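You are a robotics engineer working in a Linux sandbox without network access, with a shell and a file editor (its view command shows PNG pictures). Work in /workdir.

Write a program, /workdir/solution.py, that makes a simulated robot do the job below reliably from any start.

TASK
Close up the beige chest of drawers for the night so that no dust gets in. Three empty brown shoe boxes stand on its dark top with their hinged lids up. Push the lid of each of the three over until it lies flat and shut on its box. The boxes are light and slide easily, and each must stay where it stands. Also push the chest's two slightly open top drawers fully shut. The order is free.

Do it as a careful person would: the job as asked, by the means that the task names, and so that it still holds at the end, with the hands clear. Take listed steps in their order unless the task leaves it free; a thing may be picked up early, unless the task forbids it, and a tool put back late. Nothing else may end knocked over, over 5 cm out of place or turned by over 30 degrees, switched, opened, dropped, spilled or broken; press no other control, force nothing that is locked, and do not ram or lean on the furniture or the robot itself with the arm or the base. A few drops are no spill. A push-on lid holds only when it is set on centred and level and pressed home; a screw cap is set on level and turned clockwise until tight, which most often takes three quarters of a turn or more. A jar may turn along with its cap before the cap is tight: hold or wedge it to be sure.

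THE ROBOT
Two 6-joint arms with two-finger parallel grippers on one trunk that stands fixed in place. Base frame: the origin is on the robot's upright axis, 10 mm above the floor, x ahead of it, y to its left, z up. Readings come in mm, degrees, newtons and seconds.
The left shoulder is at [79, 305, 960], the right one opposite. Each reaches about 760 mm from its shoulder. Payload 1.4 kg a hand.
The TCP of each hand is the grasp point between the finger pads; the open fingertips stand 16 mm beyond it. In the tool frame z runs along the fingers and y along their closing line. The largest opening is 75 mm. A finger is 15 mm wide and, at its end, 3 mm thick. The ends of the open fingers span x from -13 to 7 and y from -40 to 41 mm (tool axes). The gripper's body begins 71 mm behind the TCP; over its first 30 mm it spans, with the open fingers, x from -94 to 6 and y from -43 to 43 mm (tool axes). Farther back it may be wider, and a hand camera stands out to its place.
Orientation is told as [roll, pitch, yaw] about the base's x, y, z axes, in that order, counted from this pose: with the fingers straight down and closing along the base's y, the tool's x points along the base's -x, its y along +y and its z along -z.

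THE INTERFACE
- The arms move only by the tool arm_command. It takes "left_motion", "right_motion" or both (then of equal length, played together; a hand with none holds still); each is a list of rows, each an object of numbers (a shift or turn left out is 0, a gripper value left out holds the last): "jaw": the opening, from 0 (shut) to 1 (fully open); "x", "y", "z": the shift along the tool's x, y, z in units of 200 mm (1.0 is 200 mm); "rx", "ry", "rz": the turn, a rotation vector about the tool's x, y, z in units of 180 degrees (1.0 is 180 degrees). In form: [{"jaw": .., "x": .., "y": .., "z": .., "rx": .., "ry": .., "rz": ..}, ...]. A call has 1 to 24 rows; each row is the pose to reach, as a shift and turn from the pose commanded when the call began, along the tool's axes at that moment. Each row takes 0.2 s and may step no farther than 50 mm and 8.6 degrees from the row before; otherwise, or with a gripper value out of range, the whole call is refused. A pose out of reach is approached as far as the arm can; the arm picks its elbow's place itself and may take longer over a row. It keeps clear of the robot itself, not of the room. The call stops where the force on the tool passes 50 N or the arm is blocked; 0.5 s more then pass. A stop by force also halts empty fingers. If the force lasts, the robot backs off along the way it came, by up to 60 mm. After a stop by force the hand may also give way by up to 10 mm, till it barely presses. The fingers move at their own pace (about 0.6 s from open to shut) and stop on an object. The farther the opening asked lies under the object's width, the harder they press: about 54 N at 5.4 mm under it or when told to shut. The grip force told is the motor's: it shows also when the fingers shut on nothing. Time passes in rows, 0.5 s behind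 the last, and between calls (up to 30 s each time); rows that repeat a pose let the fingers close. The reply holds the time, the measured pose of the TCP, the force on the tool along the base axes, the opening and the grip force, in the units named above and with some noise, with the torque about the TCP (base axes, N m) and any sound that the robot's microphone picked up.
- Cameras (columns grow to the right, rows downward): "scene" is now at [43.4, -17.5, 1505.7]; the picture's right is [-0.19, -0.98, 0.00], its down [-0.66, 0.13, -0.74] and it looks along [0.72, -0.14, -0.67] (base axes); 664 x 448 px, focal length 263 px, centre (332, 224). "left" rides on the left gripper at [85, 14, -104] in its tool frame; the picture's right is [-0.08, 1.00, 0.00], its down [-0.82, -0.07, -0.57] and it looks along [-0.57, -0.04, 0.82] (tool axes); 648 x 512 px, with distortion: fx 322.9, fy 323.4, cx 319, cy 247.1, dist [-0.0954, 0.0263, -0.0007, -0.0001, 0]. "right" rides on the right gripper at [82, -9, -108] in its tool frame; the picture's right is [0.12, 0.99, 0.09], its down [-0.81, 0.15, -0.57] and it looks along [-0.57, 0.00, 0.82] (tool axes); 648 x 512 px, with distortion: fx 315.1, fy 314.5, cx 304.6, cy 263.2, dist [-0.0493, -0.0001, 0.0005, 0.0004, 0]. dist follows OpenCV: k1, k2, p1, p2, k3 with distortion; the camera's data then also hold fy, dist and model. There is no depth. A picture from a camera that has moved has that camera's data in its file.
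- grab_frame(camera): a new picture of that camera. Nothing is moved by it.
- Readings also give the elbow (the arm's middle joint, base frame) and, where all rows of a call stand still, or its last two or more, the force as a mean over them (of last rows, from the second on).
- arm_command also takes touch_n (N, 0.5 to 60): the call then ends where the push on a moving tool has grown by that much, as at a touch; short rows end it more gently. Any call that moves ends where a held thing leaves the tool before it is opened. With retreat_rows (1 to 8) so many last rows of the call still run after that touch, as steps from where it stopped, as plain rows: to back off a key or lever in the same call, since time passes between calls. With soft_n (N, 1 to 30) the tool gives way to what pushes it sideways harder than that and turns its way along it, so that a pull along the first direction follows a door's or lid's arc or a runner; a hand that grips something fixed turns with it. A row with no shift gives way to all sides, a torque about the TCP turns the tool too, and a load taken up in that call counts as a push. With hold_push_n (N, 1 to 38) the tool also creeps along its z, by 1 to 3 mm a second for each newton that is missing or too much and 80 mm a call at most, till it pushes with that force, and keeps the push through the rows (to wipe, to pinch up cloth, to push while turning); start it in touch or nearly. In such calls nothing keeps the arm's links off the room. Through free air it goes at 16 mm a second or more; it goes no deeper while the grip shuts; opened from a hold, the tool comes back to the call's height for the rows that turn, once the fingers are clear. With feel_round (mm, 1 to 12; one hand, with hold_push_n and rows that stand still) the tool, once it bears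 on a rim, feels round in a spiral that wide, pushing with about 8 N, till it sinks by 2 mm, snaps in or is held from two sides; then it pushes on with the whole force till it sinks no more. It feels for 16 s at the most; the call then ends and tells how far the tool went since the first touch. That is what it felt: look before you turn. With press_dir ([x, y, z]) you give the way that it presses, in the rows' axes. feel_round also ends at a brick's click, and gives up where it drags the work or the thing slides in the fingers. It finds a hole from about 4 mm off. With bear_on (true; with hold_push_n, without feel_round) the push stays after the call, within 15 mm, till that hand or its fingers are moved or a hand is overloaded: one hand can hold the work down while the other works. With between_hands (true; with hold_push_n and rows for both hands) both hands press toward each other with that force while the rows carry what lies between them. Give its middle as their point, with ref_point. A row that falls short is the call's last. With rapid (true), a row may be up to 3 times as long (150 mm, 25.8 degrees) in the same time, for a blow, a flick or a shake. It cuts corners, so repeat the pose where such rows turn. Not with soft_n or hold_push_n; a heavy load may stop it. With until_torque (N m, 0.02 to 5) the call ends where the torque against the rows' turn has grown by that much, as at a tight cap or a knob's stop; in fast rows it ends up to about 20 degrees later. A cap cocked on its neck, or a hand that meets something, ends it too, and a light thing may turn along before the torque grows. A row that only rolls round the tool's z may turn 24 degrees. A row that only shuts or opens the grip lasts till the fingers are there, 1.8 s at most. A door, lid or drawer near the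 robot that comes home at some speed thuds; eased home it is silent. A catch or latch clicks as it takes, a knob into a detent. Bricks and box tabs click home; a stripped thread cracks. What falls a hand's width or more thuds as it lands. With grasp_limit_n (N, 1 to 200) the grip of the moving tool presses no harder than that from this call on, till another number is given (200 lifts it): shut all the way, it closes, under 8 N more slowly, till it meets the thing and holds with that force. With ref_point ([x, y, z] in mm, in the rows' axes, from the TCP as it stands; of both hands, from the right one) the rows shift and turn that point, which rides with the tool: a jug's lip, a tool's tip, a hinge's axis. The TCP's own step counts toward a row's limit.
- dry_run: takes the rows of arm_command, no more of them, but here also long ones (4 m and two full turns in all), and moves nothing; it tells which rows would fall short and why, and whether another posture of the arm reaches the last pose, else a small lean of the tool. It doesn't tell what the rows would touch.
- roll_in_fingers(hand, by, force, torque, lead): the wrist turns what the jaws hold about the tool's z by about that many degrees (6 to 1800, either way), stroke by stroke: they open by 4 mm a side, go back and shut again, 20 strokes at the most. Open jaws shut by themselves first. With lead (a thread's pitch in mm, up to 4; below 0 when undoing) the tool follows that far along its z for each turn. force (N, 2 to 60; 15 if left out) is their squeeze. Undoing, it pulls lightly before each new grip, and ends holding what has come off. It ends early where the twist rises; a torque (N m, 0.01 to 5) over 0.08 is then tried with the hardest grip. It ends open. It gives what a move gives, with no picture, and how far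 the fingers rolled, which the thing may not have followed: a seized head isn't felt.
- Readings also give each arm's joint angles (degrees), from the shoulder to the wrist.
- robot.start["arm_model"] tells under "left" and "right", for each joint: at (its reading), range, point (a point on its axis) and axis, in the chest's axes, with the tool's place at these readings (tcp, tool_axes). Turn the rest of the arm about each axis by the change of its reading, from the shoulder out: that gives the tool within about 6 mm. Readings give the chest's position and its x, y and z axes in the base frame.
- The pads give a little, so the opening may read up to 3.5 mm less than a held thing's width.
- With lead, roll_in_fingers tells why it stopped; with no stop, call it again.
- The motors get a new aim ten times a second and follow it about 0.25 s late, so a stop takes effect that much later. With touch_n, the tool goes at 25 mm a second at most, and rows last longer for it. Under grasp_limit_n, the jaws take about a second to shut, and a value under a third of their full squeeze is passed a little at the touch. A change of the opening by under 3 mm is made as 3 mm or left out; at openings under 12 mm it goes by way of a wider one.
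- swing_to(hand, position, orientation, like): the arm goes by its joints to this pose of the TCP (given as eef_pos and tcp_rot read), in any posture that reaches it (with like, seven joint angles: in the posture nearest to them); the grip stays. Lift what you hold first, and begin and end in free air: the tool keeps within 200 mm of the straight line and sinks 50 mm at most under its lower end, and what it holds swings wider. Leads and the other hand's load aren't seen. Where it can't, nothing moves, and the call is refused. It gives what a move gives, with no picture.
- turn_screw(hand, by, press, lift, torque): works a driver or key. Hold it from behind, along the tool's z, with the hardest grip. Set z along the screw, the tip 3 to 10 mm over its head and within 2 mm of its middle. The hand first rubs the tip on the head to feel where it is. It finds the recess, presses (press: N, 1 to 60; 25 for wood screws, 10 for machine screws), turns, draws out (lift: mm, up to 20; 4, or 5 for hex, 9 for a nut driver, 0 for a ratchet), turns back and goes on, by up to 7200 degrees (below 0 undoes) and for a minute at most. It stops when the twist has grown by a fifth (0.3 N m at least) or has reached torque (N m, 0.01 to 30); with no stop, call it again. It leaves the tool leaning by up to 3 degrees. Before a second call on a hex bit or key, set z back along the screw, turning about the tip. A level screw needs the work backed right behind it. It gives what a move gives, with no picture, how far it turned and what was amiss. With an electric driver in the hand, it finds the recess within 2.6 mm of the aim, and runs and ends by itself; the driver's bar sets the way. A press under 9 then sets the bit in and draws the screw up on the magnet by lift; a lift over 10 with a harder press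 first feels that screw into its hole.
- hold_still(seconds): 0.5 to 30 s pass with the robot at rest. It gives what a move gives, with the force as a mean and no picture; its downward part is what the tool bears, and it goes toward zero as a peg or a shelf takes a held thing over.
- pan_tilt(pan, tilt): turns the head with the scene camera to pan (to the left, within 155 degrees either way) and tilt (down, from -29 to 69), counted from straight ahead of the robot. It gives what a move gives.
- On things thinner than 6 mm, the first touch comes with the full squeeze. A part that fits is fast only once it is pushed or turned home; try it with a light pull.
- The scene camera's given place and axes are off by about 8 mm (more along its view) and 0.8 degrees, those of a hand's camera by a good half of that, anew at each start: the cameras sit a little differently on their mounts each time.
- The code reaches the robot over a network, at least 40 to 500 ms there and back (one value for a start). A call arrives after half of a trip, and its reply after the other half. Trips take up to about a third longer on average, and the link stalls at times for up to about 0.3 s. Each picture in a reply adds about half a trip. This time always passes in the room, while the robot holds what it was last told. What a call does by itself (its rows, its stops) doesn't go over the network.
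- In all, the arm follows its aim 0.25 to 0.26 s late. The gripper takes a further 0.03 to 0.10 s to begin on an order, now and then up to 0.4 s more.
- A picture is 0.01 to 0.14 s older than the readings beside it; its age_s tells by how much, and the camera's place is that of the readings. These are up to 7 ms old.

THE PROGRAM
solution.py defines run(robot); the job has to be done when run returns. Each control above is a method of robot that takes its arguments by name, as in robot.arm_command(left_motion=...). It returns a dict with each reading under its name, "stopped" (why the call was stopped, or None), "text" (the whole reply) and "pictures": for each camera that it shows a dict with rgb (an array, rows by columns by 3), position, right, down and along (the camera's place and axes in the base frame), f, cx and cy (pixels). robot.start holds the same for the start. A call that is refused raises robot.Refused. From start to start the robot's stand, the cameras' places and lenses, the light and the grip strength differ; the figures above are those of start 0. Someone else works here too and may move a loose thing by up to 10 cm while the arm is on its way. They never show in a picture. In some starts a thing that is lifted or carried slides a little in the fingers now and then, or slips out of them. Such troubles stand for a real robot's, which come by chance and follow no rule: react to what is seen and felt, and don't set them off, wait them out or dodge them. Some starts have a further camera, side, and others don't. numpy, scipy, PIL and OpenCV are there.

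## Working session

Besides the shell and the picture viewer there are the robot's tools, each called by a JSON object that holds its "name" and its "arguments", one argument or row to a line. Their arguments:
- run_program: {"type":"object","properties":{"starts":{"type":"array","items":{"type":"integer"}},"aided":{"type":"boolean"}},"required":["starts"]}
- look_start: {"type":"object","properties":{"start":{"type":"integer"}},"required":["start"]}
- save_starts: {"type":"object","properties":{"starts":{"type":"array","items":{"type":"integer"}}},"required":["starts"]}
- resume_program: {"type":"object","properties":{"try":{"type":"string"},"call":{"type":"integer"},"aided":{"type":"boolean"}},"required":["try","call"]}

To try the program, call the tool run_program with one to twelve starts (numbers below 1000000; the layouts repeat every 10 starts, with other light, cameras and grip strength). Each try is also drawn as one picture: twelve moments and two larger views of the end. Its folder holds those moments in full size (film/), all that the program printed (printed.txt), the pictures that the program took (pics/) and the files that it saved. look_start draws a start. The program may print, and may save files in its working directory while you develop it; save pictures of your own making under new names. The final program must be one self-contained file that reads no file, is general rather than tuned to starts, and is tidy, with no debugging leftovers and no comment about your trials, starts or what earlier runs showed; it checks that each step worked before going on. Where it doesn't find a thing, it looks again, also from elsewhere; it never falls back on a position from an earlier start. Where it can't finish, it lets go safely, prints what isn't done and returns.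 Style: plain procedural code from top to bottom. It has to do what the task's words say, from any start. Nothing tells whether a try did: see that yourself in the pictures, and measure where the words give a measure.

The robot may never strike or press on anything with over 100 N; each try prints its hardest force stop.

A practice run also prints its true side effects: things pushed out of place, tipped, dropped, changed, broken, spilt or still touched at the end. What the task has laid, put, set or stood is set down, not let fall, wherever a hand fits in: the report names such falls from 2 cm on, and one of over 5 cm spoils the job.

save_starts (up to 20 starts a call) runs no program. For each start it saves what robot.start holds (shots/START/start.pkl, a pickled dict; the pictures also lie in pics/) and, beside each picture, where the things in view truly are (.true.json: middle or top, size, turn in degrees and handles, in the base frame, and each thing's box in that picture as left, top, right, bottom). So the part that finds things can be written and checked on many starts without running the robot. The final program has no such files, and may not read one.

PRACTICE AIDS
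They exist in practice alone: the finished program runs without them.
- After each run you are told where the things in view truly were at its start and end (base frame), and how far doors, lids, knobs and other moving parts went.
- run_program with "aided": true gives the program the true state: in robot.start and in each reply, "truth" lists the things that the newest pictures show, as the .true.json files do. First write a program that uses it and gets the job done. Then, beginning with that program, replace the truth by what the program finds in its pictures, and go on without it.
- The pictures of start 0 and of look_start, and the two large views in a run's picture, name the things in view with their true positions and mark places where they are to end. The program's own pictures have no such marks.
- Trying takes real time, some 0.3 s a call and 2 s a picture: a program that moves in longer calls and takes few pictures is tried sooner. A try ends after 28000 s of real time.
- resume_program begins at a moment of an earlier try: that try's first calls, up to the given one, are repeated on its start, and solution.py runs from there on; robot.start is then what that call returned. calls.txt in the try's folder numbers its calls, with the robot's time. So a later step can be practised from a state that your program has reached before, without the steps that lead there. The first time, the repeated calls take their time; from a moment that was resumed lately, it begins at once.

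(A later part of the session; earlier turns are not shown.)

```bash
cd /workdir/dev; cat a_geom.py b_model.py c_arm.py f_match.py
```

```text
import copy
import itertools

import cv2
import numpy as np
from scipy.spatial.transform import Rotation

# ---------------------------------------------------------------- geometry

UP = np.array([0.0, 0.0, 1.0])


def turn(axis, degrees):
    """Rotation matrices about base axis 0, 1 or 2, one for each angle given."""
    angle = np.radians(degrees)
    i, j = (axis + 1) % 3, (axis + 2) % 3
    m = np.zeros(np.shape(angle) + (3, 3))
    m[..., axis, axis] = 1
    m[..., i, i] = m[..., j, j] = np.cos(angle)
    m[..., j, i] = np.sin(angle)
    m[..., i, j] = -np.sin(angle)
    return m


def unit(v):
    return v / np.maximum(np.linalg.norm(v, axis=-1, keepdims=True), 1e-9)


def block(origin, axes, low, high):
    """A cuboid as (middle, axes, half sizes), from two of its corners in the given frame."""
    low, high = np.asarray(low, float), np.asarray(high, float)
    return origin + axes @ (low + high) / 2, axes, np.abs(high - low) / 2


def distance_to(solid, points):
    """Signed distance of points from a cuboid."""
    middle, axes, half = solid
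    over = np.abs((points - middle) @ axes) - half
    outside = np.maximum(over, 0)
    deepest = np.maximum(np.maximum(over[..., 0], over[..., 1]), over[..., 2])
    return np.sqrt(np.einsum("...i,...i", outside, outside)) + np.minimum(deepest, 0)


# ---------------------------------------------------------------- the chest and the boxes
#
# The scene is a dict. "chest" holds x, y (on its front, between the two open drawers), yaw and the
# workplace's scale. "drawers" holds how far each of the two stands out, from the left. Each of "boxes"
# holds x, y, yaw, lid angle, height, size factor and the side that its lid falls to (1 left, -1 right).
# The measures below are proportions: all are multiplied by the scale that the camera finds.

X, Y, YAW = 0, 1, 2
SCALE = 3
ANGLE, HEIGHT, SIZE, FALLS = 3, 4, 5, 6

FLOOR = -10.0
CHEST_HEIGHT, CHEST_DEPTH, CHEST_LEFT, CHEST_RIGHT, TOP_SHEET = 1000.0, 950.0, 507.0, -996.0, 5.0
DRAWER_WIDTH, DRAWER_HEIGHT, DRAWER_TOP, DRAWER_BOARD, DRAWER_GAP = 488.0, 222.7, -30.0, 18.5, 2.0
HANDLE_LEVEL, HANDLE_OUT, HANDLE_HALF = -131.0, 29.0, 64.0
BOX_LENGTH, BOX_WIDTH, HINGE_RISE, CARD = 300.0, 201.0, 2.0, 2.5
LID_WIDTH, LID_INSET, LID_BACK, FLAP, FLAP_INSET, FLAP_CARD = 205.0, -1.5, 0.3, 51.0, 1.0, 1.5


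def chest_frame(chest):
    """Origin on the top's front edge; x into the chest, y to the left."""
    top = FLOOR + CHEST_HEIGHT * chest[..., SCALE]
    return np.stack([chest[..., X], chest[..., Y], top], -1), turn(2, chest[..., YAW])


def box_frames(chest, box):
    """The hinge's near end, the box's axes (along, across, up), the lid's (along, out, its back) and the scale."""
    size = chest[SCALE] * box[..., SIZE]
    axes = turn(2, box[..., YAW])
    axes[..., 1] *= box[..., FALLS, None]
    level = chest_frame(chest)[0][2] + (box[..., HEIGHT] + HINGE_RISE) * size
    middle = np.stack([box[..., X], box[..., Y], level], -1)
    hinge = middle - axes @ [BOX_LENGTH / 2, BOX_WIDTH / 2, 0] * size[..., None]
    return hinge, axes, axes @ turn(0, box[..., ANGLE]), size


def with_angle(box, angle):
    box = box.copy()
    box[ANGLE] = angle
    return box


def box_solids(chest, box):
    """Body, lid and flap."""
    hinge, axes, lid, size = box_frames(chest, box)
    corners = size * np.array([[[0, 0, -box[HEIGHT] - HINGE_RISE], [BOX_LENGTH, BOX_WIDTH, -CARD]],
                               [[LID_INSET, 0, LID_BACK - CARD], [BOX_LENGTH - LID_INSET, LID_WIDTH, LID_BACK]],
                               [[FLAP_INSET, LID_WIDTH - FLAP_CARD, -FLAP], [BOX_LENGTH - FLAP_INSET, LID_WIDTH, 0]]])
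    return [block(hinge, frame, *pair) for frame, pair in zip((axes, lid, lid), corners)]


def drawer_middle(index):
    return DRAWER_WIDTH * (0.5 - index)


def drawer_solids(chest, index, out):
    """A top drawer that stands out so far, and its handle."""
    origin, axes = chest_frame(chest)
    s = chest[SCALE]
    front = origin + axes @ [-out, drawer_middle(index) * s, 0]
    return [block(front, axes, np.array([0, -DRAWER_WIDTH / 2, DRAWER_TOP - DRAWER_HEIGHT]) * s,
                  np.array([400, DRAWER_WIDTH / 2, DRAWER_TOP]) * s),
            block(front, axes, np.array([-HANDLE_OUT - 6, -HANDLE_HALF - 6, HANDLE_LEVEL - 6]) * s,
                  np.array([0, HANDLE_HALF + 6, HANDLE_LEVEL + 6]) * s)]


def chest_solid(chest):
    return block(*chest_frame(chest), np.array([0, CHEST_RIGHT, -CHEST_HEIGHT]) * chest[SCALE],
                 np.array([CHEST_DEPTH, CHEST_LEFT, 0]) * chest[SCALE])


def clutter_solids(scene):
    """The room over the top beside and behind the boxes, where other things may stand."""
    origin, axes = chest_frame(scene["chest"])
    s = scene["chest"][SCALE]
    across = [(np.r_[box[:2], 0] - origin) @ axes[:, 1] for box in scene["boxes"]]
    beside = min(across, default=CHEST_LEFT + 200) - BOX_WIDTH / 2 * s - 45
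    return [block(origin, axes, [20, CHEST_RIGHT * s, 0], [CHEST_DEPTH * s, beside, 290 * s]),
            block(origin, axes, [390 * s, CHEST_RIGHT * s, 0], [CHEST_DEPTH * s, CHEST_LEFT * s, 290 * s])]


def scene_solids(scene, boxes=True, without_drawer=None):
    chest = scene["chest"]
    solids = [chest_solid(chest)] + clutter_solids(scene)
    for index, out in enumerate([*scene["drawers"], 0]):
        if index != without_drawer:
            solids += drawer_solids(chest, index, out)
    if boxes:
        solids += [solid for box in scene["boxes"] for solid in box_solids(chest, box)]
    return solids


# ---------------------------------------------------------------- the arms

SIDE = {"left": 1, "right": -1}
FINGERS_DOWN = np.diag([-1.0, 1.0, -1.0])
FINGERS_AHEAD = turn(1, 90.0)
UPPER_ARM = 264.0
FOREARM = np.array([245.0, 0.0, 60.0])
WRIST_LINK = 74.0
WRIST_TO_TCP = np.array([44.0, 0.0, 166.3])
JOINT_LOW = np.array([-140.0, -88.0, 2.0, -88.0, -88.0, -118.0])
JOINT_HIGH = np.array([140.0, 118.0, 175.0, 88.0, 88.0, 118.0])
STRAIGHTEST_ELBOW = 30.0
TIP = np.array([-3.0, 0.0, 10.0])
TIP_RADIUS = 7.0

# Balls (x, y, z, radius in the tool frame) that cover the shut fingers, and the hand with its camera.
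FINGER_BALLS = np.array([[*TIP, TIP_RADIUS], [-6, 0, -8, 10], [-10, 0, -28, 15], [-28, 0, -32, 12],
                         [-16, 0, -52, 23], [-45, 0, -56, 22]])
HAND_BALLS = np.array([[-72, 0, -72, 22], [-18, 24, -88, 28], [-18, -24, -88, 28], [-70, 24, -88, 28],
                       [-70, -24, -88, 28], [-44, 0, -125, 34], [-80, 0, -115, 24], [-44, 0, -166, 38],
                       [15, 0, -125, 15], [50, 0, -122, 17], [93, 0, -118, 26]])
TOOL_BALLS = np.vstack([FINGER_BALLS, HAND_BALLS])
BALL_RADII = np.r_[TOOL_BALLS[:, 3], 44, 44, 38, 38, 38, 48, 38, 38, 38]
FINGERS = slice(0, len(FINGER_BALLS))
TOOL = slice(0, len(TOOL_BALLS))
BEHIND_FINGERS = slice(len(FINGER_BALLS), None)
TRUNK = [block(np.zeros(3), np.eye(3), [-70, -410, 850], [152, 410, 893]),
         block(np.zeros(3), np.eye(3), [-70, -28, 890], [-12, 28, 1500]),
         block(np.zeros(3), np.eye(3), [-130, -110, 1440], [70, 110, 1620])]


def shoulder_axis(hand):
    return np.array([60.0, 300.0 * SIDE[hand], 960.0])


def rest_joints(hand):
    """The arm turned out to its side, clear of the work and of the head camera's view."""
    return np.array([88.0 * SIDE[hand], -10.0, 105.0, 70.0, 0.0, 0.0])


def forward(hand, q):
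    """TCP, tool axes and the middles of the arm's balls, for joint angles q (..., 6)."""
    q = np.moveaxis(np.asarray(q, float), -1, 0)
    axes = turn(2, q[0])
    shoulder = shoulder_axis(hand) + axes[..., 0] * 20
    axes = axes @ turn(1, q[1])
    elbow = shoulder + axes[..., 2] * UPPER_ARM
    axes = axes @ turn(1, q[2] - 90)
    forearm = [elbow + axes @ [x, 0, 55] for x in (180, 115, 50)]
    bend = elbow + axes @ FOREARM
    axes = axes @ turn(1, q[3])
    wrist = bend + axes[..., 0] * WRIST_LINK
    links = [wrist + axes[..., 2] * 55, bend, *forearm]
    links += [shoulder + (elbow - shoulder) * t for t in (1, 0.75, 0.5, 0.25)]
    axes = axes @ turn(2, q[4]) @ turn(0, q[5]) @ FINGERS_AHEAD
    tcp = wrist + axes @ WRIST_TO_TCP
    tool = tcp[..., None, :] + TOOL_BALLS[:, :3] @ np.swapaxes(axes, -1, -2)
    return tcp, axes, np.concatenate([tool, np.stack(links, -2)], -2)


def inverse(hand, tcp, axes):
    """Elbow-up joint angles for TCP poses. A pose out of reach gives a straight elbow."""
    wrist = tcp - axes @ WRIST_TO_TCP - shoulder_axis(hand)
    swing = np.arctan2(wrist[..., 1], wrist[..., 0])
    m = turn(2, -np.degrees(swing)) @ axes @ FINGERS_AHEAD.T
    pitch = np.arctan2(-m[..., 2, 0], m[..., 0, 0])
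    out = np.hypot(wrist[..., 0], wrist[..., 1]) - 20 - WRIST_LINK * np.cos(pitch)
    high = wrist[..., 2] + WRIST_LINK * np.sin(pitch)
    a, b, c = UPPER_ARM, np.linalg.norm(FOREARM), np.hypot(out, high)
    lift = np.arctan2(out, high) - np.arccos(np.clip((a * a + c * c - b * b) / (2 * a * c), -1, 1))
    elbow = np.arccos(np.clip((c * c - a * a - b * b) / (2 * a * b), -1, 1)) + np.arctan2(FOREARM[2], FOREARM[0])
    return np.degrees(np.stack([swing, lift, elbow, pitch - lift - elbow + np.pi / 2,
                                np.arcsin(np.clip(m[..., 1, 0], -1, 1)),
                                np.arctan2(-m[..., 1, 2], m[..., 1, 1])], -1))


def joint_room(q):
    """Degrees left to the nearest joint end, to a stretched elbow or to the wrist lying over the shoulder."""
    lift, fore, pitch = np.radians([q[..., 1], q[..., 1] + q[..., 2] - 90, q[..., 1:4].sum(-1) - 90])
    wrist_out = (20 + UPPER_ARM * np.sin(lift) + FOREARM[0] * np.cos(fore) + FOREARM[2] * np.sin(fore)
                 + WRIST_LINK * np.cos(pitch))
    ends = np.minimum(q - JOINT_LOW, JOINT_HIGH - q).min(-1)
    return np.minimum(ends, np.minimum(q[..., 2] - STRAIGHTEST_ELBOW, (wrist_out - 70) / 4))


def room_to(solids, balls, part=slice(None)):
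    """The least gap between that part of the arm and any of the solids."""
    room = np.full(balls.shape[:-2], 1000.0)
    for solid in solids:
        room = np.minimum(room, (distance_to(solid, balls[..., part, :]) - BALL_RADII[part]).min(-1))
    return room


def room_to_self(hand, balls):
    """The least gap to the robot's own body and to the space behind its back."""
    foot = block(shoulder_axis(hand), np.eye(3), [-42, -42, -70], [48, 42, 35])
    apart = np.linalg.norm(balls[..., TOOL, None, :] - balls[..., None, -3:, :], axis=-1)
    upper_arm = (apart - BALL_RADII[TOOL, None] - BALL_RADII[-3:]).min((-1, -2))
    behind = (balls[..., 0] - BALL_RADII).min(-1) + 215
    return np.min([room_to(TRUNK, balls, slice(0, -1)), room_to([foot], balls, TOOL), upper_arm, behind], 0)


def joint_line(a, b, step):
    count = int(np.abs(b - a).max() / step) + 1
    return a + (b - a) * np.linspace(0, 1, count + 1)[:, None]


def plan_way(hand, start, goal, solids, clearance=40):
    """Joint waypoints from start to goal that keep clear of the solids, or None.

    Two trees of free moves are grown at random from the two ends till they meet.
    """
    def room(q):
        balls = forward(hand, q)[2]
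        return np.min([room_to(solids, balls), room_to_self(hand, balls) + 20, joint_room(q) * 10], 0)

    start_room, goal_room = room(start), room(goal)

    def farthest(a, b):
        q = joint_line(a, b, 2.0)
        wanted = np.minimum(start_room - 3 + 0.5 * np.abs(q - start).max(-1),
                            goal_room - 3 + 0.5 * np.abs(q - goal).max(-1))
        free = room(q) >= np.minimum(wanted, clearance)
        return b if free.all() else q[max(free.argmin() - 2, 0)]

    random = np.random.default_rng(0)
    trees = [[start]], [[goal]]
    for scatter in np.r_[0, np.linspace(5, 45, 600)]:
        target = start + (goal - start) * random.random() + scatter * random.normal(size=6)
        for tree in trees[::random.choice([1, -1])]:
            branch = min(tree, key=lambda branch: np.linalg.norm(branch[-1] - target))
            target = farthest(branch[-1], target)
            tree.append(branch + [target])
        if trees[0][-1][-1] is trees[1][-1][-1]:
            way, ahead = [start], trees[0][-1][1:] + trees[1][-1][::-1]
            while ahead:
                reach = max([0] + [k for k, node in enumerate(ahead) if farthest(way[-1], node) is node])
                way, ahead = way + [ahead[reach]], ahead[reach + 1:]
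            return way
    return plan_way(hand, start, goal, solids, clearance / 2) if clearance > 20 else None


# Hand attitudes that a stroke may use: yaw, downward pitch and roll from fingers straight ahead.
ATTITUDES = np.stack(np.meshgrid(np.arange(-70.0, 71, 10), np.arange(-20.0, 61, 8), np.arange(-100.0, 101, 20),
                                 indexing="ij"), -1)
ATTITUDE_AXES = turn(2, ATTITUDES[..., 0]) @ turn(1, ATTITUDES[..., 1]) @ turn(0, ATTITUDES[..., 2]) @ FINGERS_AHEAD


def shortfall(value, wanted, least):
    """0 where value is as large as wanted, 1 at the least allowed, infinite below that."""
    return np.where(value < least, np.inf, (np.maximum(wanted - value, 0) / (wanted - least)) ** 2)


def attitude_costs(hand, station):
    """How poorly each attitude suits one station of a stroke.

    A station holds the fingertip's place (tip), solids to keep well clear of (avoid), solids that only
    the fingers may come close to (near) and, for a firm push, its direction (push).
    """
    q = inverse(hand, station["tip"] - ATTITUDE_AXES @ TIP, ATTITUDE_AXES)
    cost = shortfall(joint_room(q), 25, 5)
    ok = np.isfinite(cost)
    _, axes, balls = forward(hand, q[ok])
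    tip_room = min(room_to(station["near"], station["tip"][None], slice(0, 1)), 4)
    more = (shortfall(room_to_self(hand, balls), 35, 10)
            + shortfall(room_to(station["avoid"], balls), 40, 10)
            + 2 * shortfall(room_to(station["near"], balls, BEHIND_FINGERS), 30, 8)
            + shortfall(room_to(station["near"], balls, slice(1, FINGERS.stop)) - tip_room, 0, -12))
    if "push" in station:
        lever = np.cross(station["tip"] - balls[:, len(TOOL_BALLS) + 1], station["push"])
        more += (np.linalg.norm(lever, axis=-1) / 150) ** 2
    cost[ok] += more
    return cost + 0.05 * (ATTITUDES[..., 2] / 100) ** 2


def plan_stroke(hand, stations):
    """The best run of attitudes along the stations, as (cost, TCP poses); the cost is infinite if none fits."""
    grid = ATTITUDES.shape[:3]
    shifts = np.array(list(np.ndindex(3, 3, 3))) - 1
    total, came_from = attitude_costs(hand, stations[0]), []
    for station in stations[1:]:
        if not np.isfinite(total).any():
            break
        padded = np.pad(total, 1, constant_values=np.inf)
        options = np.array([padded[tuple(slice(1 + d, 1 + d + n) for d, n in zip(shift, grid))]
                            + np.abs(shift) @ [0.15, 0.1, 0.3] for shift in shifts])
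        came_from.append(options.argmin(0))
        total = options.min(0) + attitude_costs(hand, station)
    if not np.isfinite(total).any():
        return np.inf, None
    chosen = [np.unravel_index(total.argmin(), grid)]
    for choice in reversed(came_from):
        chosen.insert(0, tuple(chosen[0] + shifts[choice[chosen[0]]]))
    return total.min(), [(s["tip"] - ATTITUDE_AXES[c] @ TIP, ATTITUDE_AXES[c]) for s, c in zip(stations, chosen)]


JOINT_STIFFNESS = np.array([80.0, 80.0, 80.0, 12.0, 12.0, 10.0])


def pressing(hand, pose, force):
    """The pose to command so that the soft arm, with its fingertip held up at `pose`, presses with this force."""
    q = inverse(hand, *pose)
    tcp, axes, _ = forward(hand, q + np.vstack([np.zeros(6), 0.01 * np.eye(6)]))
    tip = tcp + axes @ TIP
    torque = (tip[1:] - tip[0]) @ force / np.radians(0.01) / 1000
    return forward(hand, q + np.degrees(torque / JOINT_STIFFNESS))[:2]


# ---------------------------------------------------------------- matching outlines to pictures
#
# An outline is an array of straight lines (..., line, end, xyz) with one kind for each line:
# the first five kinds lie on edges in the picture, the others across patches of a colour.
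# A border has its light or brown side on its left.

EDGE, DARK_LINE, LIGHT_LINE, LIGHT_BORDER, BROWN_BORDER, BEIGE, DARK, BROWN, NOT_BROWN = range(9)
DIRECTIONS = 12


def edge_masks(smooth, clear):
    """For each direction, the clear pixels on an edge that runs about that way."""
    dx, dy = [(1000 * cv2.Sobel(smooth, cv2.CV_32F, *order)).astype(np.int16) for order in ((1, 0), (0, 1))]
    edges = clear & (cv2.Canny(dx, dy, 80, 160, L2gradient=True) > 0)
    doubled = ((dx + 1j * dy) ** 2).sum(-1)
    doubled = np.angle(cv2.GaussianBlur(doubled.real, (0, 0), 1) + 1j * cv2.GaussianBlur(doubled.imag, (0, 0), 1))
    return [edges & (np.cos(doubled - 2 * np.pi * k / DIRECTIONS) < -0.87) for k in range(DIRECTIONS)]


def make_view(picture, covers=()):
    """A picture's camera and colours, and each pixel's distance to edges of each direction and to each colour.

    `covers` are the corners of convex things before the lens; the pixels behind them are left out.
    """
    view = {"place": np.array(picture["position"], float),
            "axes": np.array([picture["right"], picture["down"], picture["along"]], float).T,
            "focal": np.array([picture["f"], picture.get("fy", picture["f"])]),
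            "centre": np.array([picture["cx"], picture["cy"]]),
            "dist": picture.get("dist")}
    clear = np.pad(np.ones(np.subtract(picture["rgb"].shape[:2], 6), np.uint8), 3)
    for corners in covers:
        cv2.fillConvexPoly(clear, cv2.convexHull(project(view, corners).astype(np.int32)), 0)
    rgb = np.log(cv2.GaussianBlur(picture["rgb"].astype(np.float32), (0, 0), 0.7) + 60)
    red, green, blue = np.moveaxis(rgb, -1, 0)
    light = rgb.mean(-1)
    colours = np.dstack([light, cv2.GaussianBlur(np.dstack([2 * (red - green), green - blue]), (0, 0), 0.8)])
    smooth = cv2.GaussianBlur(colours, (0, 0), 0.7)
    pale = smooth[light >= np.percentile(light, 70)]
    white = [np.median(pale[:, 0]), *np.percentile(pale[:, 1:], 25, 0)]
    brightness, redness, yellowness = np.moveaxis(smooth - white, -1, 0)
    brown = (redness > 0.14) & (yellowness > -0.06)
    beige = (brightness > -0.3) & (yellowness > -0.1) & ~brown
    masks = edge_masks(smooth, clear > 0) + [beige, brightness < -0.35, brown, ~brown]
    return {**view, "clear": clear > 0,
            "colours": np.dstack([colours, np.clip(redness / 0.26, 0, 1)]).astype(np.float32),
            "distances": np.array([cv2.distanceTransform((~mask).astype(np.uint8), cv2.DIST_L2, 3) for mask in masks])}


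def shifted(view, error, pivot):
    """The view with its camera moved by error[:3] (mm) and turned about a pivot by error[3:] (degrees, base axes)."""
    twist = Rotation.from_rotvec(error[..., 3:], degrees=True).as_matrix()
    return {**view, "place": pivot + twist @ (view["place"] - pivot) + error[..., :3], "axes": twist @ view["axes"]}


def project(view, points):
    """Pixels of points (..., point, xyz)."""
    rays = (points - view["place"][..., None, :]) @ view["axes"]
    flat = rays[..., :2] / np.maximum(rays[..., 2:], 1)
    if view["dist"] is not None:
        k1, k2, p1, p2, k3 = view["dist"]
        r2 = np.minimum((flat ** 2).sum(-1, keepdims=True), 3)
        flat = flat * (1 + r2 * (k1 + r2 * (k2 + r2 * k3)) + 2 * flat @ [[p2], [p1]]) + r2 * [p2, p1]
    return flat * view["focal"] + view["centre"]


def cells(view, pixels):
    """The nearest rows and columns within the picture."""
    height, width = view["clear"].shape
    whole = np.rint(pixels).astype(int)
    return np.clip(whole[..., 1], 0, height - 1), np.clip(whole[..., 0], 0, width - 1)


def in_sight(view, points, solids):
    """Which points lie in the picture and behind none of the solids."""
    seen = view["clear"][cells(view, project(view, points))]
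    starts = points + 5 * unit(view["place"] - points)
    for middle, axes, half in solids:
        way = (view["place"] - starts) @ axes + 1e-9
        cuts = [(sign * np.maximum(half - 1.5, 0.1) - (starts - middle) @ axes) / way for sign in (-1, 1)]
        seen &= np.maximum(np.minimum(*cuts).max(-1), 0) > np.minimum(np.maximum(*cuts).min(-1), 1)
    return seen


def layers(run, kinds):
    """Which of a view's distance maps belongs to each line, from its run in the picture and its kind."""
    direction = np.rint(np.arctan2(run[..., 1], run[..., 0]) / np.pi * DIRECTIONS).astype(int) % DIRECTIONS
    return np.where(kinds < BEIGE, direction, DIRECTIONS + kinds - BEIGE)


def misfit(view, lines, kinds, reach, unseen=0.7):
    """How far outlines are from what the picture shows: 0 if right on it, 1 if `reach` pixels off, else `unseen`."""
    first, last = [project(view, lines[..., end, :]).astype(np.float32) for end in (0, 1)]
    layer, costs = layers(last - first, kinds), []
    for share in (0.1, 0.3, 0.5, 0.7, 0.9):
        row, column = cells(view, first + share * (last - first))
        off = np.minimum(view["distances"][layer, row, column] / reach, 1)
        costs.append(np.where(view["clear"][row, column], off, unseen).mean(-1))
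    return np.mean(costs, 0)


def search(cost, low, high, count, reach):
    """Ten parameter sets between low and high with a low cost(parameters, reach), by ever narrower random draws."""
    random = np.random.default_rng(0)
    low, high = np.array(low, float), np.array(high, float)
    tries = random.uniform(low, high, (count, len(low)))
    best = tries[np.argsort(np.hstack([cost(part, reach) for part in np.split(tries, count // 1000)]))[:count // 200]]
    step = 0.4 * (high - low) / count ** (1 / np.count_nonzero(high - low))
    for narrow in np.geomspace(1, 0.2, 12):
        tries = np.clip(best + step * narrow * random.normal(size=(24, *best.shape)), low, high)
        tries[0] = best
        costs = cost(tries.reshape(-1, len(low)), reach * narrow).reshape(tries.shape[:2])
        best = tries[costs.argmin(0), np.arange(len(best))][np.argsort(costs.min(0))[:max(len(best) * 3 // 4, 10)]]
    return best[:10]


def colours_at(view, pixels):
    return cv2.remap(view["colours"], pixels.astype(np.float32), None, cv2.INTER_CUBIC, borderMode=cv2.BORDER_REPLICATE)


def nearest_edges(view, pixels, normals, kinds, reach):
    """How far along its normal the best edge of its kind lies from each pixel, and how distinct that is (0 to 1)."""
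    steps = np.arange(-reach - 3, reach + 3.1, 0.25)
    across = pixels[:, None] + steps[:, None] * normals[:, None]
    beside = normals[:, None, ::-1] * [1, -1]
    profile = np.mean([colours_at(view, across + k * beside) for k in range(-2, 3)], 0)
    change = profile[:, 16:-8] - profile[:, 8:-16]
    contrast = np.linalg.norm(change[..., :3], axis=-1)
    sides = np.array([profile[:, :-24, 0], profile[:, 24:, 0]]) - profile[:, 12:-12, 0]
    response = np.choose(kinds[:, None], [contrast, 2 * sides.min(0), -2 * sides.max(0), change[..., 0] / 2,
                                          3 * contrast * change[..., 3]])
    peaks = (response[:, 1:-1] >= response[:, :-2]) & (response[:, 1:-1] > response[:, 2:])
    strength = peaks * np.tanh(np.maximum(response[:, 1:-1] - 0.02, 0) / 0.1)
    steps = steps[13:-13]
    best = (strength * np.exp(-0.7 * (steps / reach) ** 2)).argmax(1)
    return steps[best], strength[np.arange(len(best)), best]


def samples(view, lines, solids):
    """Spots in sight, a few pixels apart, on the lines: their lines' numbers, the weights of its ends and its run."""
    run = project(view, lines[:, 1]) - project(view, lines[:, 0])
    counts = np.clip(np.linalg.norm(run, axis=-1) / 4, 2, 60).astype(int)
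    which = np.repeat(np.arange(len(lines)), counts)
    share = np.hstack([(np.arange(count) + 0.5) / count for count in counts])
    weights = np.stack([1 - share, share], -1)[..., None]
    seen = in_sight(view, (lines[which] * weights).sum(1), solids)
    return which[seen], weights[seen], run[which[seen]]


def refine(model, guess, spread, reach, expected=None):
    """Adjust parameters, known within `spread` of the expected or guessed ones, till the outline lies on the edges.

    model(parameters) gives a view, lines, their kinds and the solids that may hide them.
    """
    values, spread = np.array(guess, float), np.array(spread, float)
    expected = values if expected is None else expected
    for window in np.geomspace(reach, 2, 6).round():
        view, lines, kinds, solids = model(values)
        on_edges = kinds < BEIGE
        which, weights, run = samples(view, lines[on_edges], solids)
        if len(which) < 10:
            break
        nearby = map(model, np.vstack([values, values + 0.01 * np.diag(spread)]))
        pixels, *nudged = [project(v, (ends[on_edges][which] * weights).sum(1)) for v, ends, _, _ in nearby]
        normals = unit(run[:, ::-1] * [1, -1])
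        slopes = ((nudged - pixels) * normals).sum(-1) / 0.01
        offsets, strength = nearest_edges(view, pixels, normals, kinds[on_edges][which], window)
        step = np.zeros(len(values))
        for _ in range(6):
            weighted = slopes * strength / (1 + ((offsets - step @ slopes) / (0.5 * window)) ** 2) ** 2
            step = np.linalg.solve(weighted @ slopes.T + np.eye(len(step)),
                                   weighted @ offsets - (values - expected) / np.maximum(spread, 1e-9))
        values = values + step * spread
    return values


def evidence(view, lines, kinds, solids):
    """How much in the picture speaks for an outline, less what speaks against it, and the share that is borne out."""
    which, weights, run = samples(view, lines, solids)
    row, column = cells(view, project(view, (lines[which] * weights).sum(1)))
    borne_out = view["distances"][layers(run, kinds[which]), row, column] < 2.5
    spots = np.unique((row // 5 * 1000 + column // 5)[borne_out & (kinds[which] < BEIGE)])
    return len(spots) - np.count_nonzero(~borne_out), np.count_nonzero(borne_out) / max(len(which), 60)
```

```bash
cd /workdir/dev; cat g_find.py
```

```text
# ---------------------------------------------------------------- finding the chest and the boxes

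BOX_COUNT = 3
AJAR = 28.0
WELL_SEEN = 0.8


def outline(rows):
    """Lines and kinds from rows of a kind and the corners that its lines join."""
    lines = [(kind, pair) for kind, *corners in rows for pair in zip(corners, corners[1:])]
    return np.array([pair for _, pair in lines], float), np.array([kind for kind, _ in lines])


def handle_row(column, row):
    y, z = drawer_middle(column), HANDLE_LEVEL - row * DRAWER_HEIGHT
    return LIGHT_LINE, (-HANDLE_OUT, y - HANDLE_HALF + 12, z), (-HANDLE_OUT, y + HANDLE_HALF - 12, z)


def carcass_outline():
    low, lowest = DRAWER_TOP - DRAWER_HEIGHT, DRAWER_TOP - 4 * DRAWER_HEIGHT
    return outline([(LIGHT_BORDER, *[(0, y, -TOP_SHEET) for y in np.linspace(CHEST_RIGHT, CHEST_LEFT, 5)]),
                    *[(EDGE, (0, y, -TOP_SHEET), (0, y, low), (0, y, lowest)) for y in (CHEST_LEFT, CHEST_RIGHT)],
                    *[(DARK_LINE, (0, y, low), (0, y, lowest)) for y in (0, -DRAWER_WIDTH)],
                    *[handle_row(column, row) for column in range(3) for row in range(1, 4)], handle_row(2, 0),
                    (DARK, (8, CHEST_LEFT, 0), (8, -DRAWER_WIDTH, 0), (60, CHEST_RIGHT, 0)),
                    (BEIGE, (0, CHEST_LEFT, -15), (0, 0, -15), (0, CHEST_RIGHT, -15))])


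def drawer_outline(index, ajar):
    left, right = drawer_middle(index) + np.array([1, -1]) * (DRAWER_WIDTH / 2 - DRAWER_GAP)
    rows = [handle_row(index, 0), (BEIGE, (0, left, -70), (0, right, -70))]
    if ajar:
        rows += [(kind, *[(DRAWER_BOARD + behind, y, DRAWER_TOP) for y in np.linspace(right, left, 3)])
                 for kind, behind in ((LIGHT_BORDER, 0), (DARK, 8))]
    if ajar and index == 0:
        rows += [(EDGE, (0, left, DRAWER_TOP), (0, left, DRAWER_TOP - DRAWER_HEIGHT))]
    if index == 1:
        rows += [(DARK_LINE, (0, 0, DRAWER_TOP), (0, 0, DRAWER_TOP - DRAWER_HEIGHT))]
    return outline(rows)


def placed(lines, origin, axes, scale):
    points = lines.reshape(*lines.shape[:-3], -1, 3) @ np.swapaxes(axes * scale[..., None, None], -1, -2)
    return points.reshape(*points.shape[:-2], -1, 2, 3) + origin[..., None, None, :]


def chest_lines(chest, drawers, ajar):
    origin, axes = chest_frame(chest)
    parts = [carcass_outline()] + [drawer_outline(index, ajar[index]) for index in range(2)]
    origins = [origin] + [origin - axes[..., 0] * drawers[..., index, None] for index in range(2)]
    lines = [placed(part[0], at, axes, chest[..., SCALE]) for part, at in zip(parts, origins)]
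    return np.concatenate(lines, -3), np.hstack([part[1] for part in parts])


def box_lines(chest, box):
    hinge, axes, lid, size = box_frames(chest, box)
    a, b, w, r, f = 0, BOX_LENGTH, BOX_WIDTH, LID_WIDTH, -FLAP
    corners = [(a, 0), (a, w), (b, w), (b, 0), (a, 0)]
    body = outline([(EDGE, *[(*corner, -1) for corner in corners]),
                    (EDGE, *[(*corner, 0) for corner in corners[:4]]),
                    *[(EDGE, (*corner, -1), (*corner, 0)) for corner in corners[:4]],
                    (BROWN, (a, 15, -0.85), (a, 15, -0.1), (a, w - 15, -0.1), (a, w - 15, -0.85)),
                    (BROWN, (a, w - 15, 0), (b - 15, w - 15, 0), (b - 15, 0, 0)),
                    (NOT_BROWN, (-12, 0, -1), (-12, w, -1))])
    a, b = LID_INSET, BOX_LENGTH - LID_INSET
    top = outline([(EDGE, (a, 0, 0), (a, r, 0), (b, r, 0), (b, 0, 0)), (DARK_LINE, (a, 0, -1), (b, 0, -1)),
                   (EDGE, (a, r, 0), (FLAP_INSET, r, f + 8)), (EDGE, (b, r, 0), (BOX_LENGTH - FLAP_INSET, r, f + 8)),
                   (EDGE, (a + 15, r, f), (b - 15, r, f)),
                   (BROWN, (15, 0, 0), (15, r, 0), (b, r / 2, 0)), (BROWN, (a, r, f / 2), (b, r, f / 2))])
    stretch = np.where([False, False, True], box[..., HEIGHT, None, None], 1)
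    lines = [placed(body[0], hinge - HINGE_RISE * UP, axes * stretch, size), placed(top[0], hinge, lid, size)]
    return np.concatenate(lines, -3), np.r_[body[1], top[1]]


def borders(view, solids):
    """The cuboids' edges. Those that bound a cuboid as the camera sees it run anticlockwise and are brown borders."""
    lines, kinds = [], []
    for middle, axes, half in solids:
        eye = (view["place"] - middle) @ axes
        for k, a, b in itertools.product(range(3), (-1, 1), (-1, 1)):
            i, j = (k + 1) % 3, (k + 2) % 3
            first, second = a * eye[i] > half[i], b * eye[j] > half[j]
            centre = middle + a * half[i] * axes[:, i] + b * half[j] * axes[:, j]
            run = np.cross(a * axes[:, i], b * axes[:, j]) * half[k] * (1 if first else -1)
            lines.append([centre - run, centre + run])
            kinds.append(BROWN if first == second else BROWN_BORDER)
    return np.array(lines), np.array(kinds)


def hiding_solids(scene):
    chest = scene["chest"]
    return ([drawer_solids(chest, index, out)[0] for index, out in enumerate(scene["drawers"])]
            + [solid for box in scene["boxes"] for solid in box_solids(chest, box)] + TRUNK[:1])


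def levelled(view, tilt):
    return shifted(view, np.r_[0, 0, 0, tilt, 0], view["place"])


def fit_chest(view, scene):
    """Measure the chest, its drawers and the camera's tilt finely. Returns the share of the outline borne out."""
    ajar, solids = scene["drawers"] > AJAR, hiding_solids(scene)

    def model(p):
        return levelled(view, p[6:]), *chest_lines(p[:4], p[4:6], ajar), solids

    values = refine(model, [*scene["chest"], *scene["drawers"], 0, 0], [50, 50, 5, 0.05, 30, 30, 0.5, 0.5], 8)
    scene.update(chest=values[:4], drawers=values[4:6], tilt=values[6:])
    return evidence(*model(values))[1]


def find_drawers(view, scene):
    """Set roughly how far each drawer stands out: by the dark gap behind its front, or else by its white handle."""
    origin, axes = chest_frame(scene["chest"])

    def light(index, outs, behind, level, half_length):
        strip = np.linspace([behind, -half_length, level], [behind, half_length, level], 30)
        strip = origin + scene["chest"][SCALE] * (strip + [0, drawer_middle(index), 0]) @ axes.T
        return np.median(colours_at(view, project(view, strip - outs[:, None, None] * axes[:, 0]))[..., 0], 1)

    for index in range(2):
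        outs = np.arange(AJAR, 200.0)
        rail = light(index, np.zeros(1), 0, DRAWER_TOP / 2, 180)
        gap = light(index, outs, DRAWER_BOARD, DRAWER_TOP, 180) < rail - 0.3
        if gap[0]:
            scene["drawers"][index] = outs[gap.argmin()]
        else:
            scene["drawers"][index] = light(index, np.arange(AJAR + 8.0), -HANDLE_OUT, HANDLE_LEVEL, 45).argmax()


def find_chest(view):
    """A scene with the chest alone, or None if the picture does not show it."""
    def cost(p, reach):
        return misfit(view, *chest_lines(p[:, :4], p[:, [4, 4]], [True, True]), reach)

    best = search(cost, [260, -550, -22, 0.9, 30], [680, 550, 22, 1.1, 100], 100000, 20)[0]
    scene = {"chest": best[:4], "drawers": best[[4, 4]], "boxes": []}
    return scene if fit_chest(view, scene) > WELL_SEEN else None


def without_box(scene, index):
    return {**scene, "boxes": scene["boxes"][:index] + scene["boxes"][index + 1:]}


def fit_box(view, chest, guesses, solids, spread=(15, 15, 4, 6, 0, 0, 0)):
    """Of the guesses, each measured finely, the box with the most evidence, and the share of it that is borne out."""
    def model(box):
        return view, *box_lines(chest, box), solids + box_solids(chest, box)

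    fits = [refine(model, guess, spread, 5) for guess in guesses]
    best = max(fits, key=lambda box: evidence(*model(box)))
    return best, evidence(*model(best))[1]


def likely_boxes(view, scene, low, high, count):
    """Boxes within these limits that suit the picture, stand on the top and are clear of the scene's boxes."""
    origin, axes = chest_frame(scene["chest"])

    def cost(boxes, reach):
        overhangs = (boxes[:, :2] - origin[:2]) @ axes[:2, 0] < 40
        taken = sum(np.linalg.norm(boxes[:, :2] - other[:2], axis=-1) < 0.85 * BOX_WIDTH for other in scene["boxes"])
        return misfit(view, *box_lines(scene["chest"], boxes), reach) + taken + overhangs

    return list(search(cost, low, high, count, 14))


def find_boxes(view, scene):
    """Fill the scene with the open boxes on the chest, from left to right. False unless all are clearly seen."""
    chest, spread = scene["chest"], (15, 15, 4, 6, 6, 0.01, 0)
    low = [chest[X] + 40, chest[Y] - 600, chest[YAW] - 25, 50, 104, 1]
    high = [chest[X] + 320, chest[Y] + 450, chest[YAW] + 25, 125, 128, 1]
    scene["boxes"] = []
    for _ in range(BOX_COUNT):
        guesses = [box for falls in (1, -1) for box in likely_boxes(view, scene, [*low, falls], [*high, falls], 60000)]
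        scene["boxes"].append(fit_box(view, chest, guesses, hiding_solids(scene), spread)[0])
    fits = [fit_box(view, chest, [box], hiding_solids(without_box(scene, index)), spread)
            for index, box in enumerate(scene["boxes"])]
    scene["boxes"] = sorted((box for box, _ in fits), key=lambda box: -box[Y])
    return all(matched > WELL_SEEN for _, matched in fits)


def find_box_again(view, scene, index):
    """Measure a box's place and lid anew; it may have been moved. False if it is not clearly seen."""
    chest, box, rest = scene["chest"], scene["boxes"][index], without_box(scene, index)
    play = np.array([110, 110, 20, 0, 0, 0, 0])
    guesses = [box, with_angle(box, 0)]
    for low, high in ((0, 45), (45, 125)):
        guesses += likely_boxes(view, rest, with_angle(box - play, low), with_angle(box + play, high), 12000)[:5]
    found, matched = fit_box(view, chest, guesses, hiding_solids(rest))
    if matched > WELL_SEEN:
        scene["boxes"][index] = found
    return matched > WELL_SEEN


def find_boxes_again(view, scene):
    return all([find_box_again(view, scene, index) for index in range(BOX_COUNT)])


def locate_camera(view, scene, index, spread):
    """A hand camera's view, known within `spread` (mm, degrees), set right by one box and its neighbours.

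    None if that box is not clearly seen.
    """
    chest, box = scene["chest"], scene["boxes"][index]
    hinge, _, lid, _ = box_frames(chest, box)
    solids, outlines = hiding_solids(scene), [box_lines(chest, each) for each in scene["boxes"]]
    lines, kinds = map(np.concatenate, zip(*outlines))
    seen = sum(in_sight(view, spots, solids) for spots in np.linspace(lines[:, 0], lines[:, 1], 7)[1:-1]) > 1
    if np.count_nonzero(seen) < 4:
        return None

    def moved(error):
        return shifted(view, error, hinge + lid @ [50, LID_WIDTH / 2, 0])

    def whole(error):
        return moved(error), lines, kinds, solids

    def lid_alone(error):
        return moved(error), *borders(moved(error), box_solids(chest, box)[1:]), solids

    spread = np.repeat(spread, 3)
    guesses = search(lambda errors, reach: misfit(moved(errors), lines[seen], kinds[seen], reach, 0.3),
                     -3 * spread, 3 * spread, 60000, 10 + spread[0])
    fits = [refine(whole, guess, spread, 10, np.zeros(6)) for guess in guesses]
    best = moved(refine(lid_alone, max(fits, key=lambda error: evidence(*whole(error))), np.repeat([2, 0.5], 3), 10))
    return best if evidence(best, *outlines[index], solids)[1] > WELL_SEEN else None
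```

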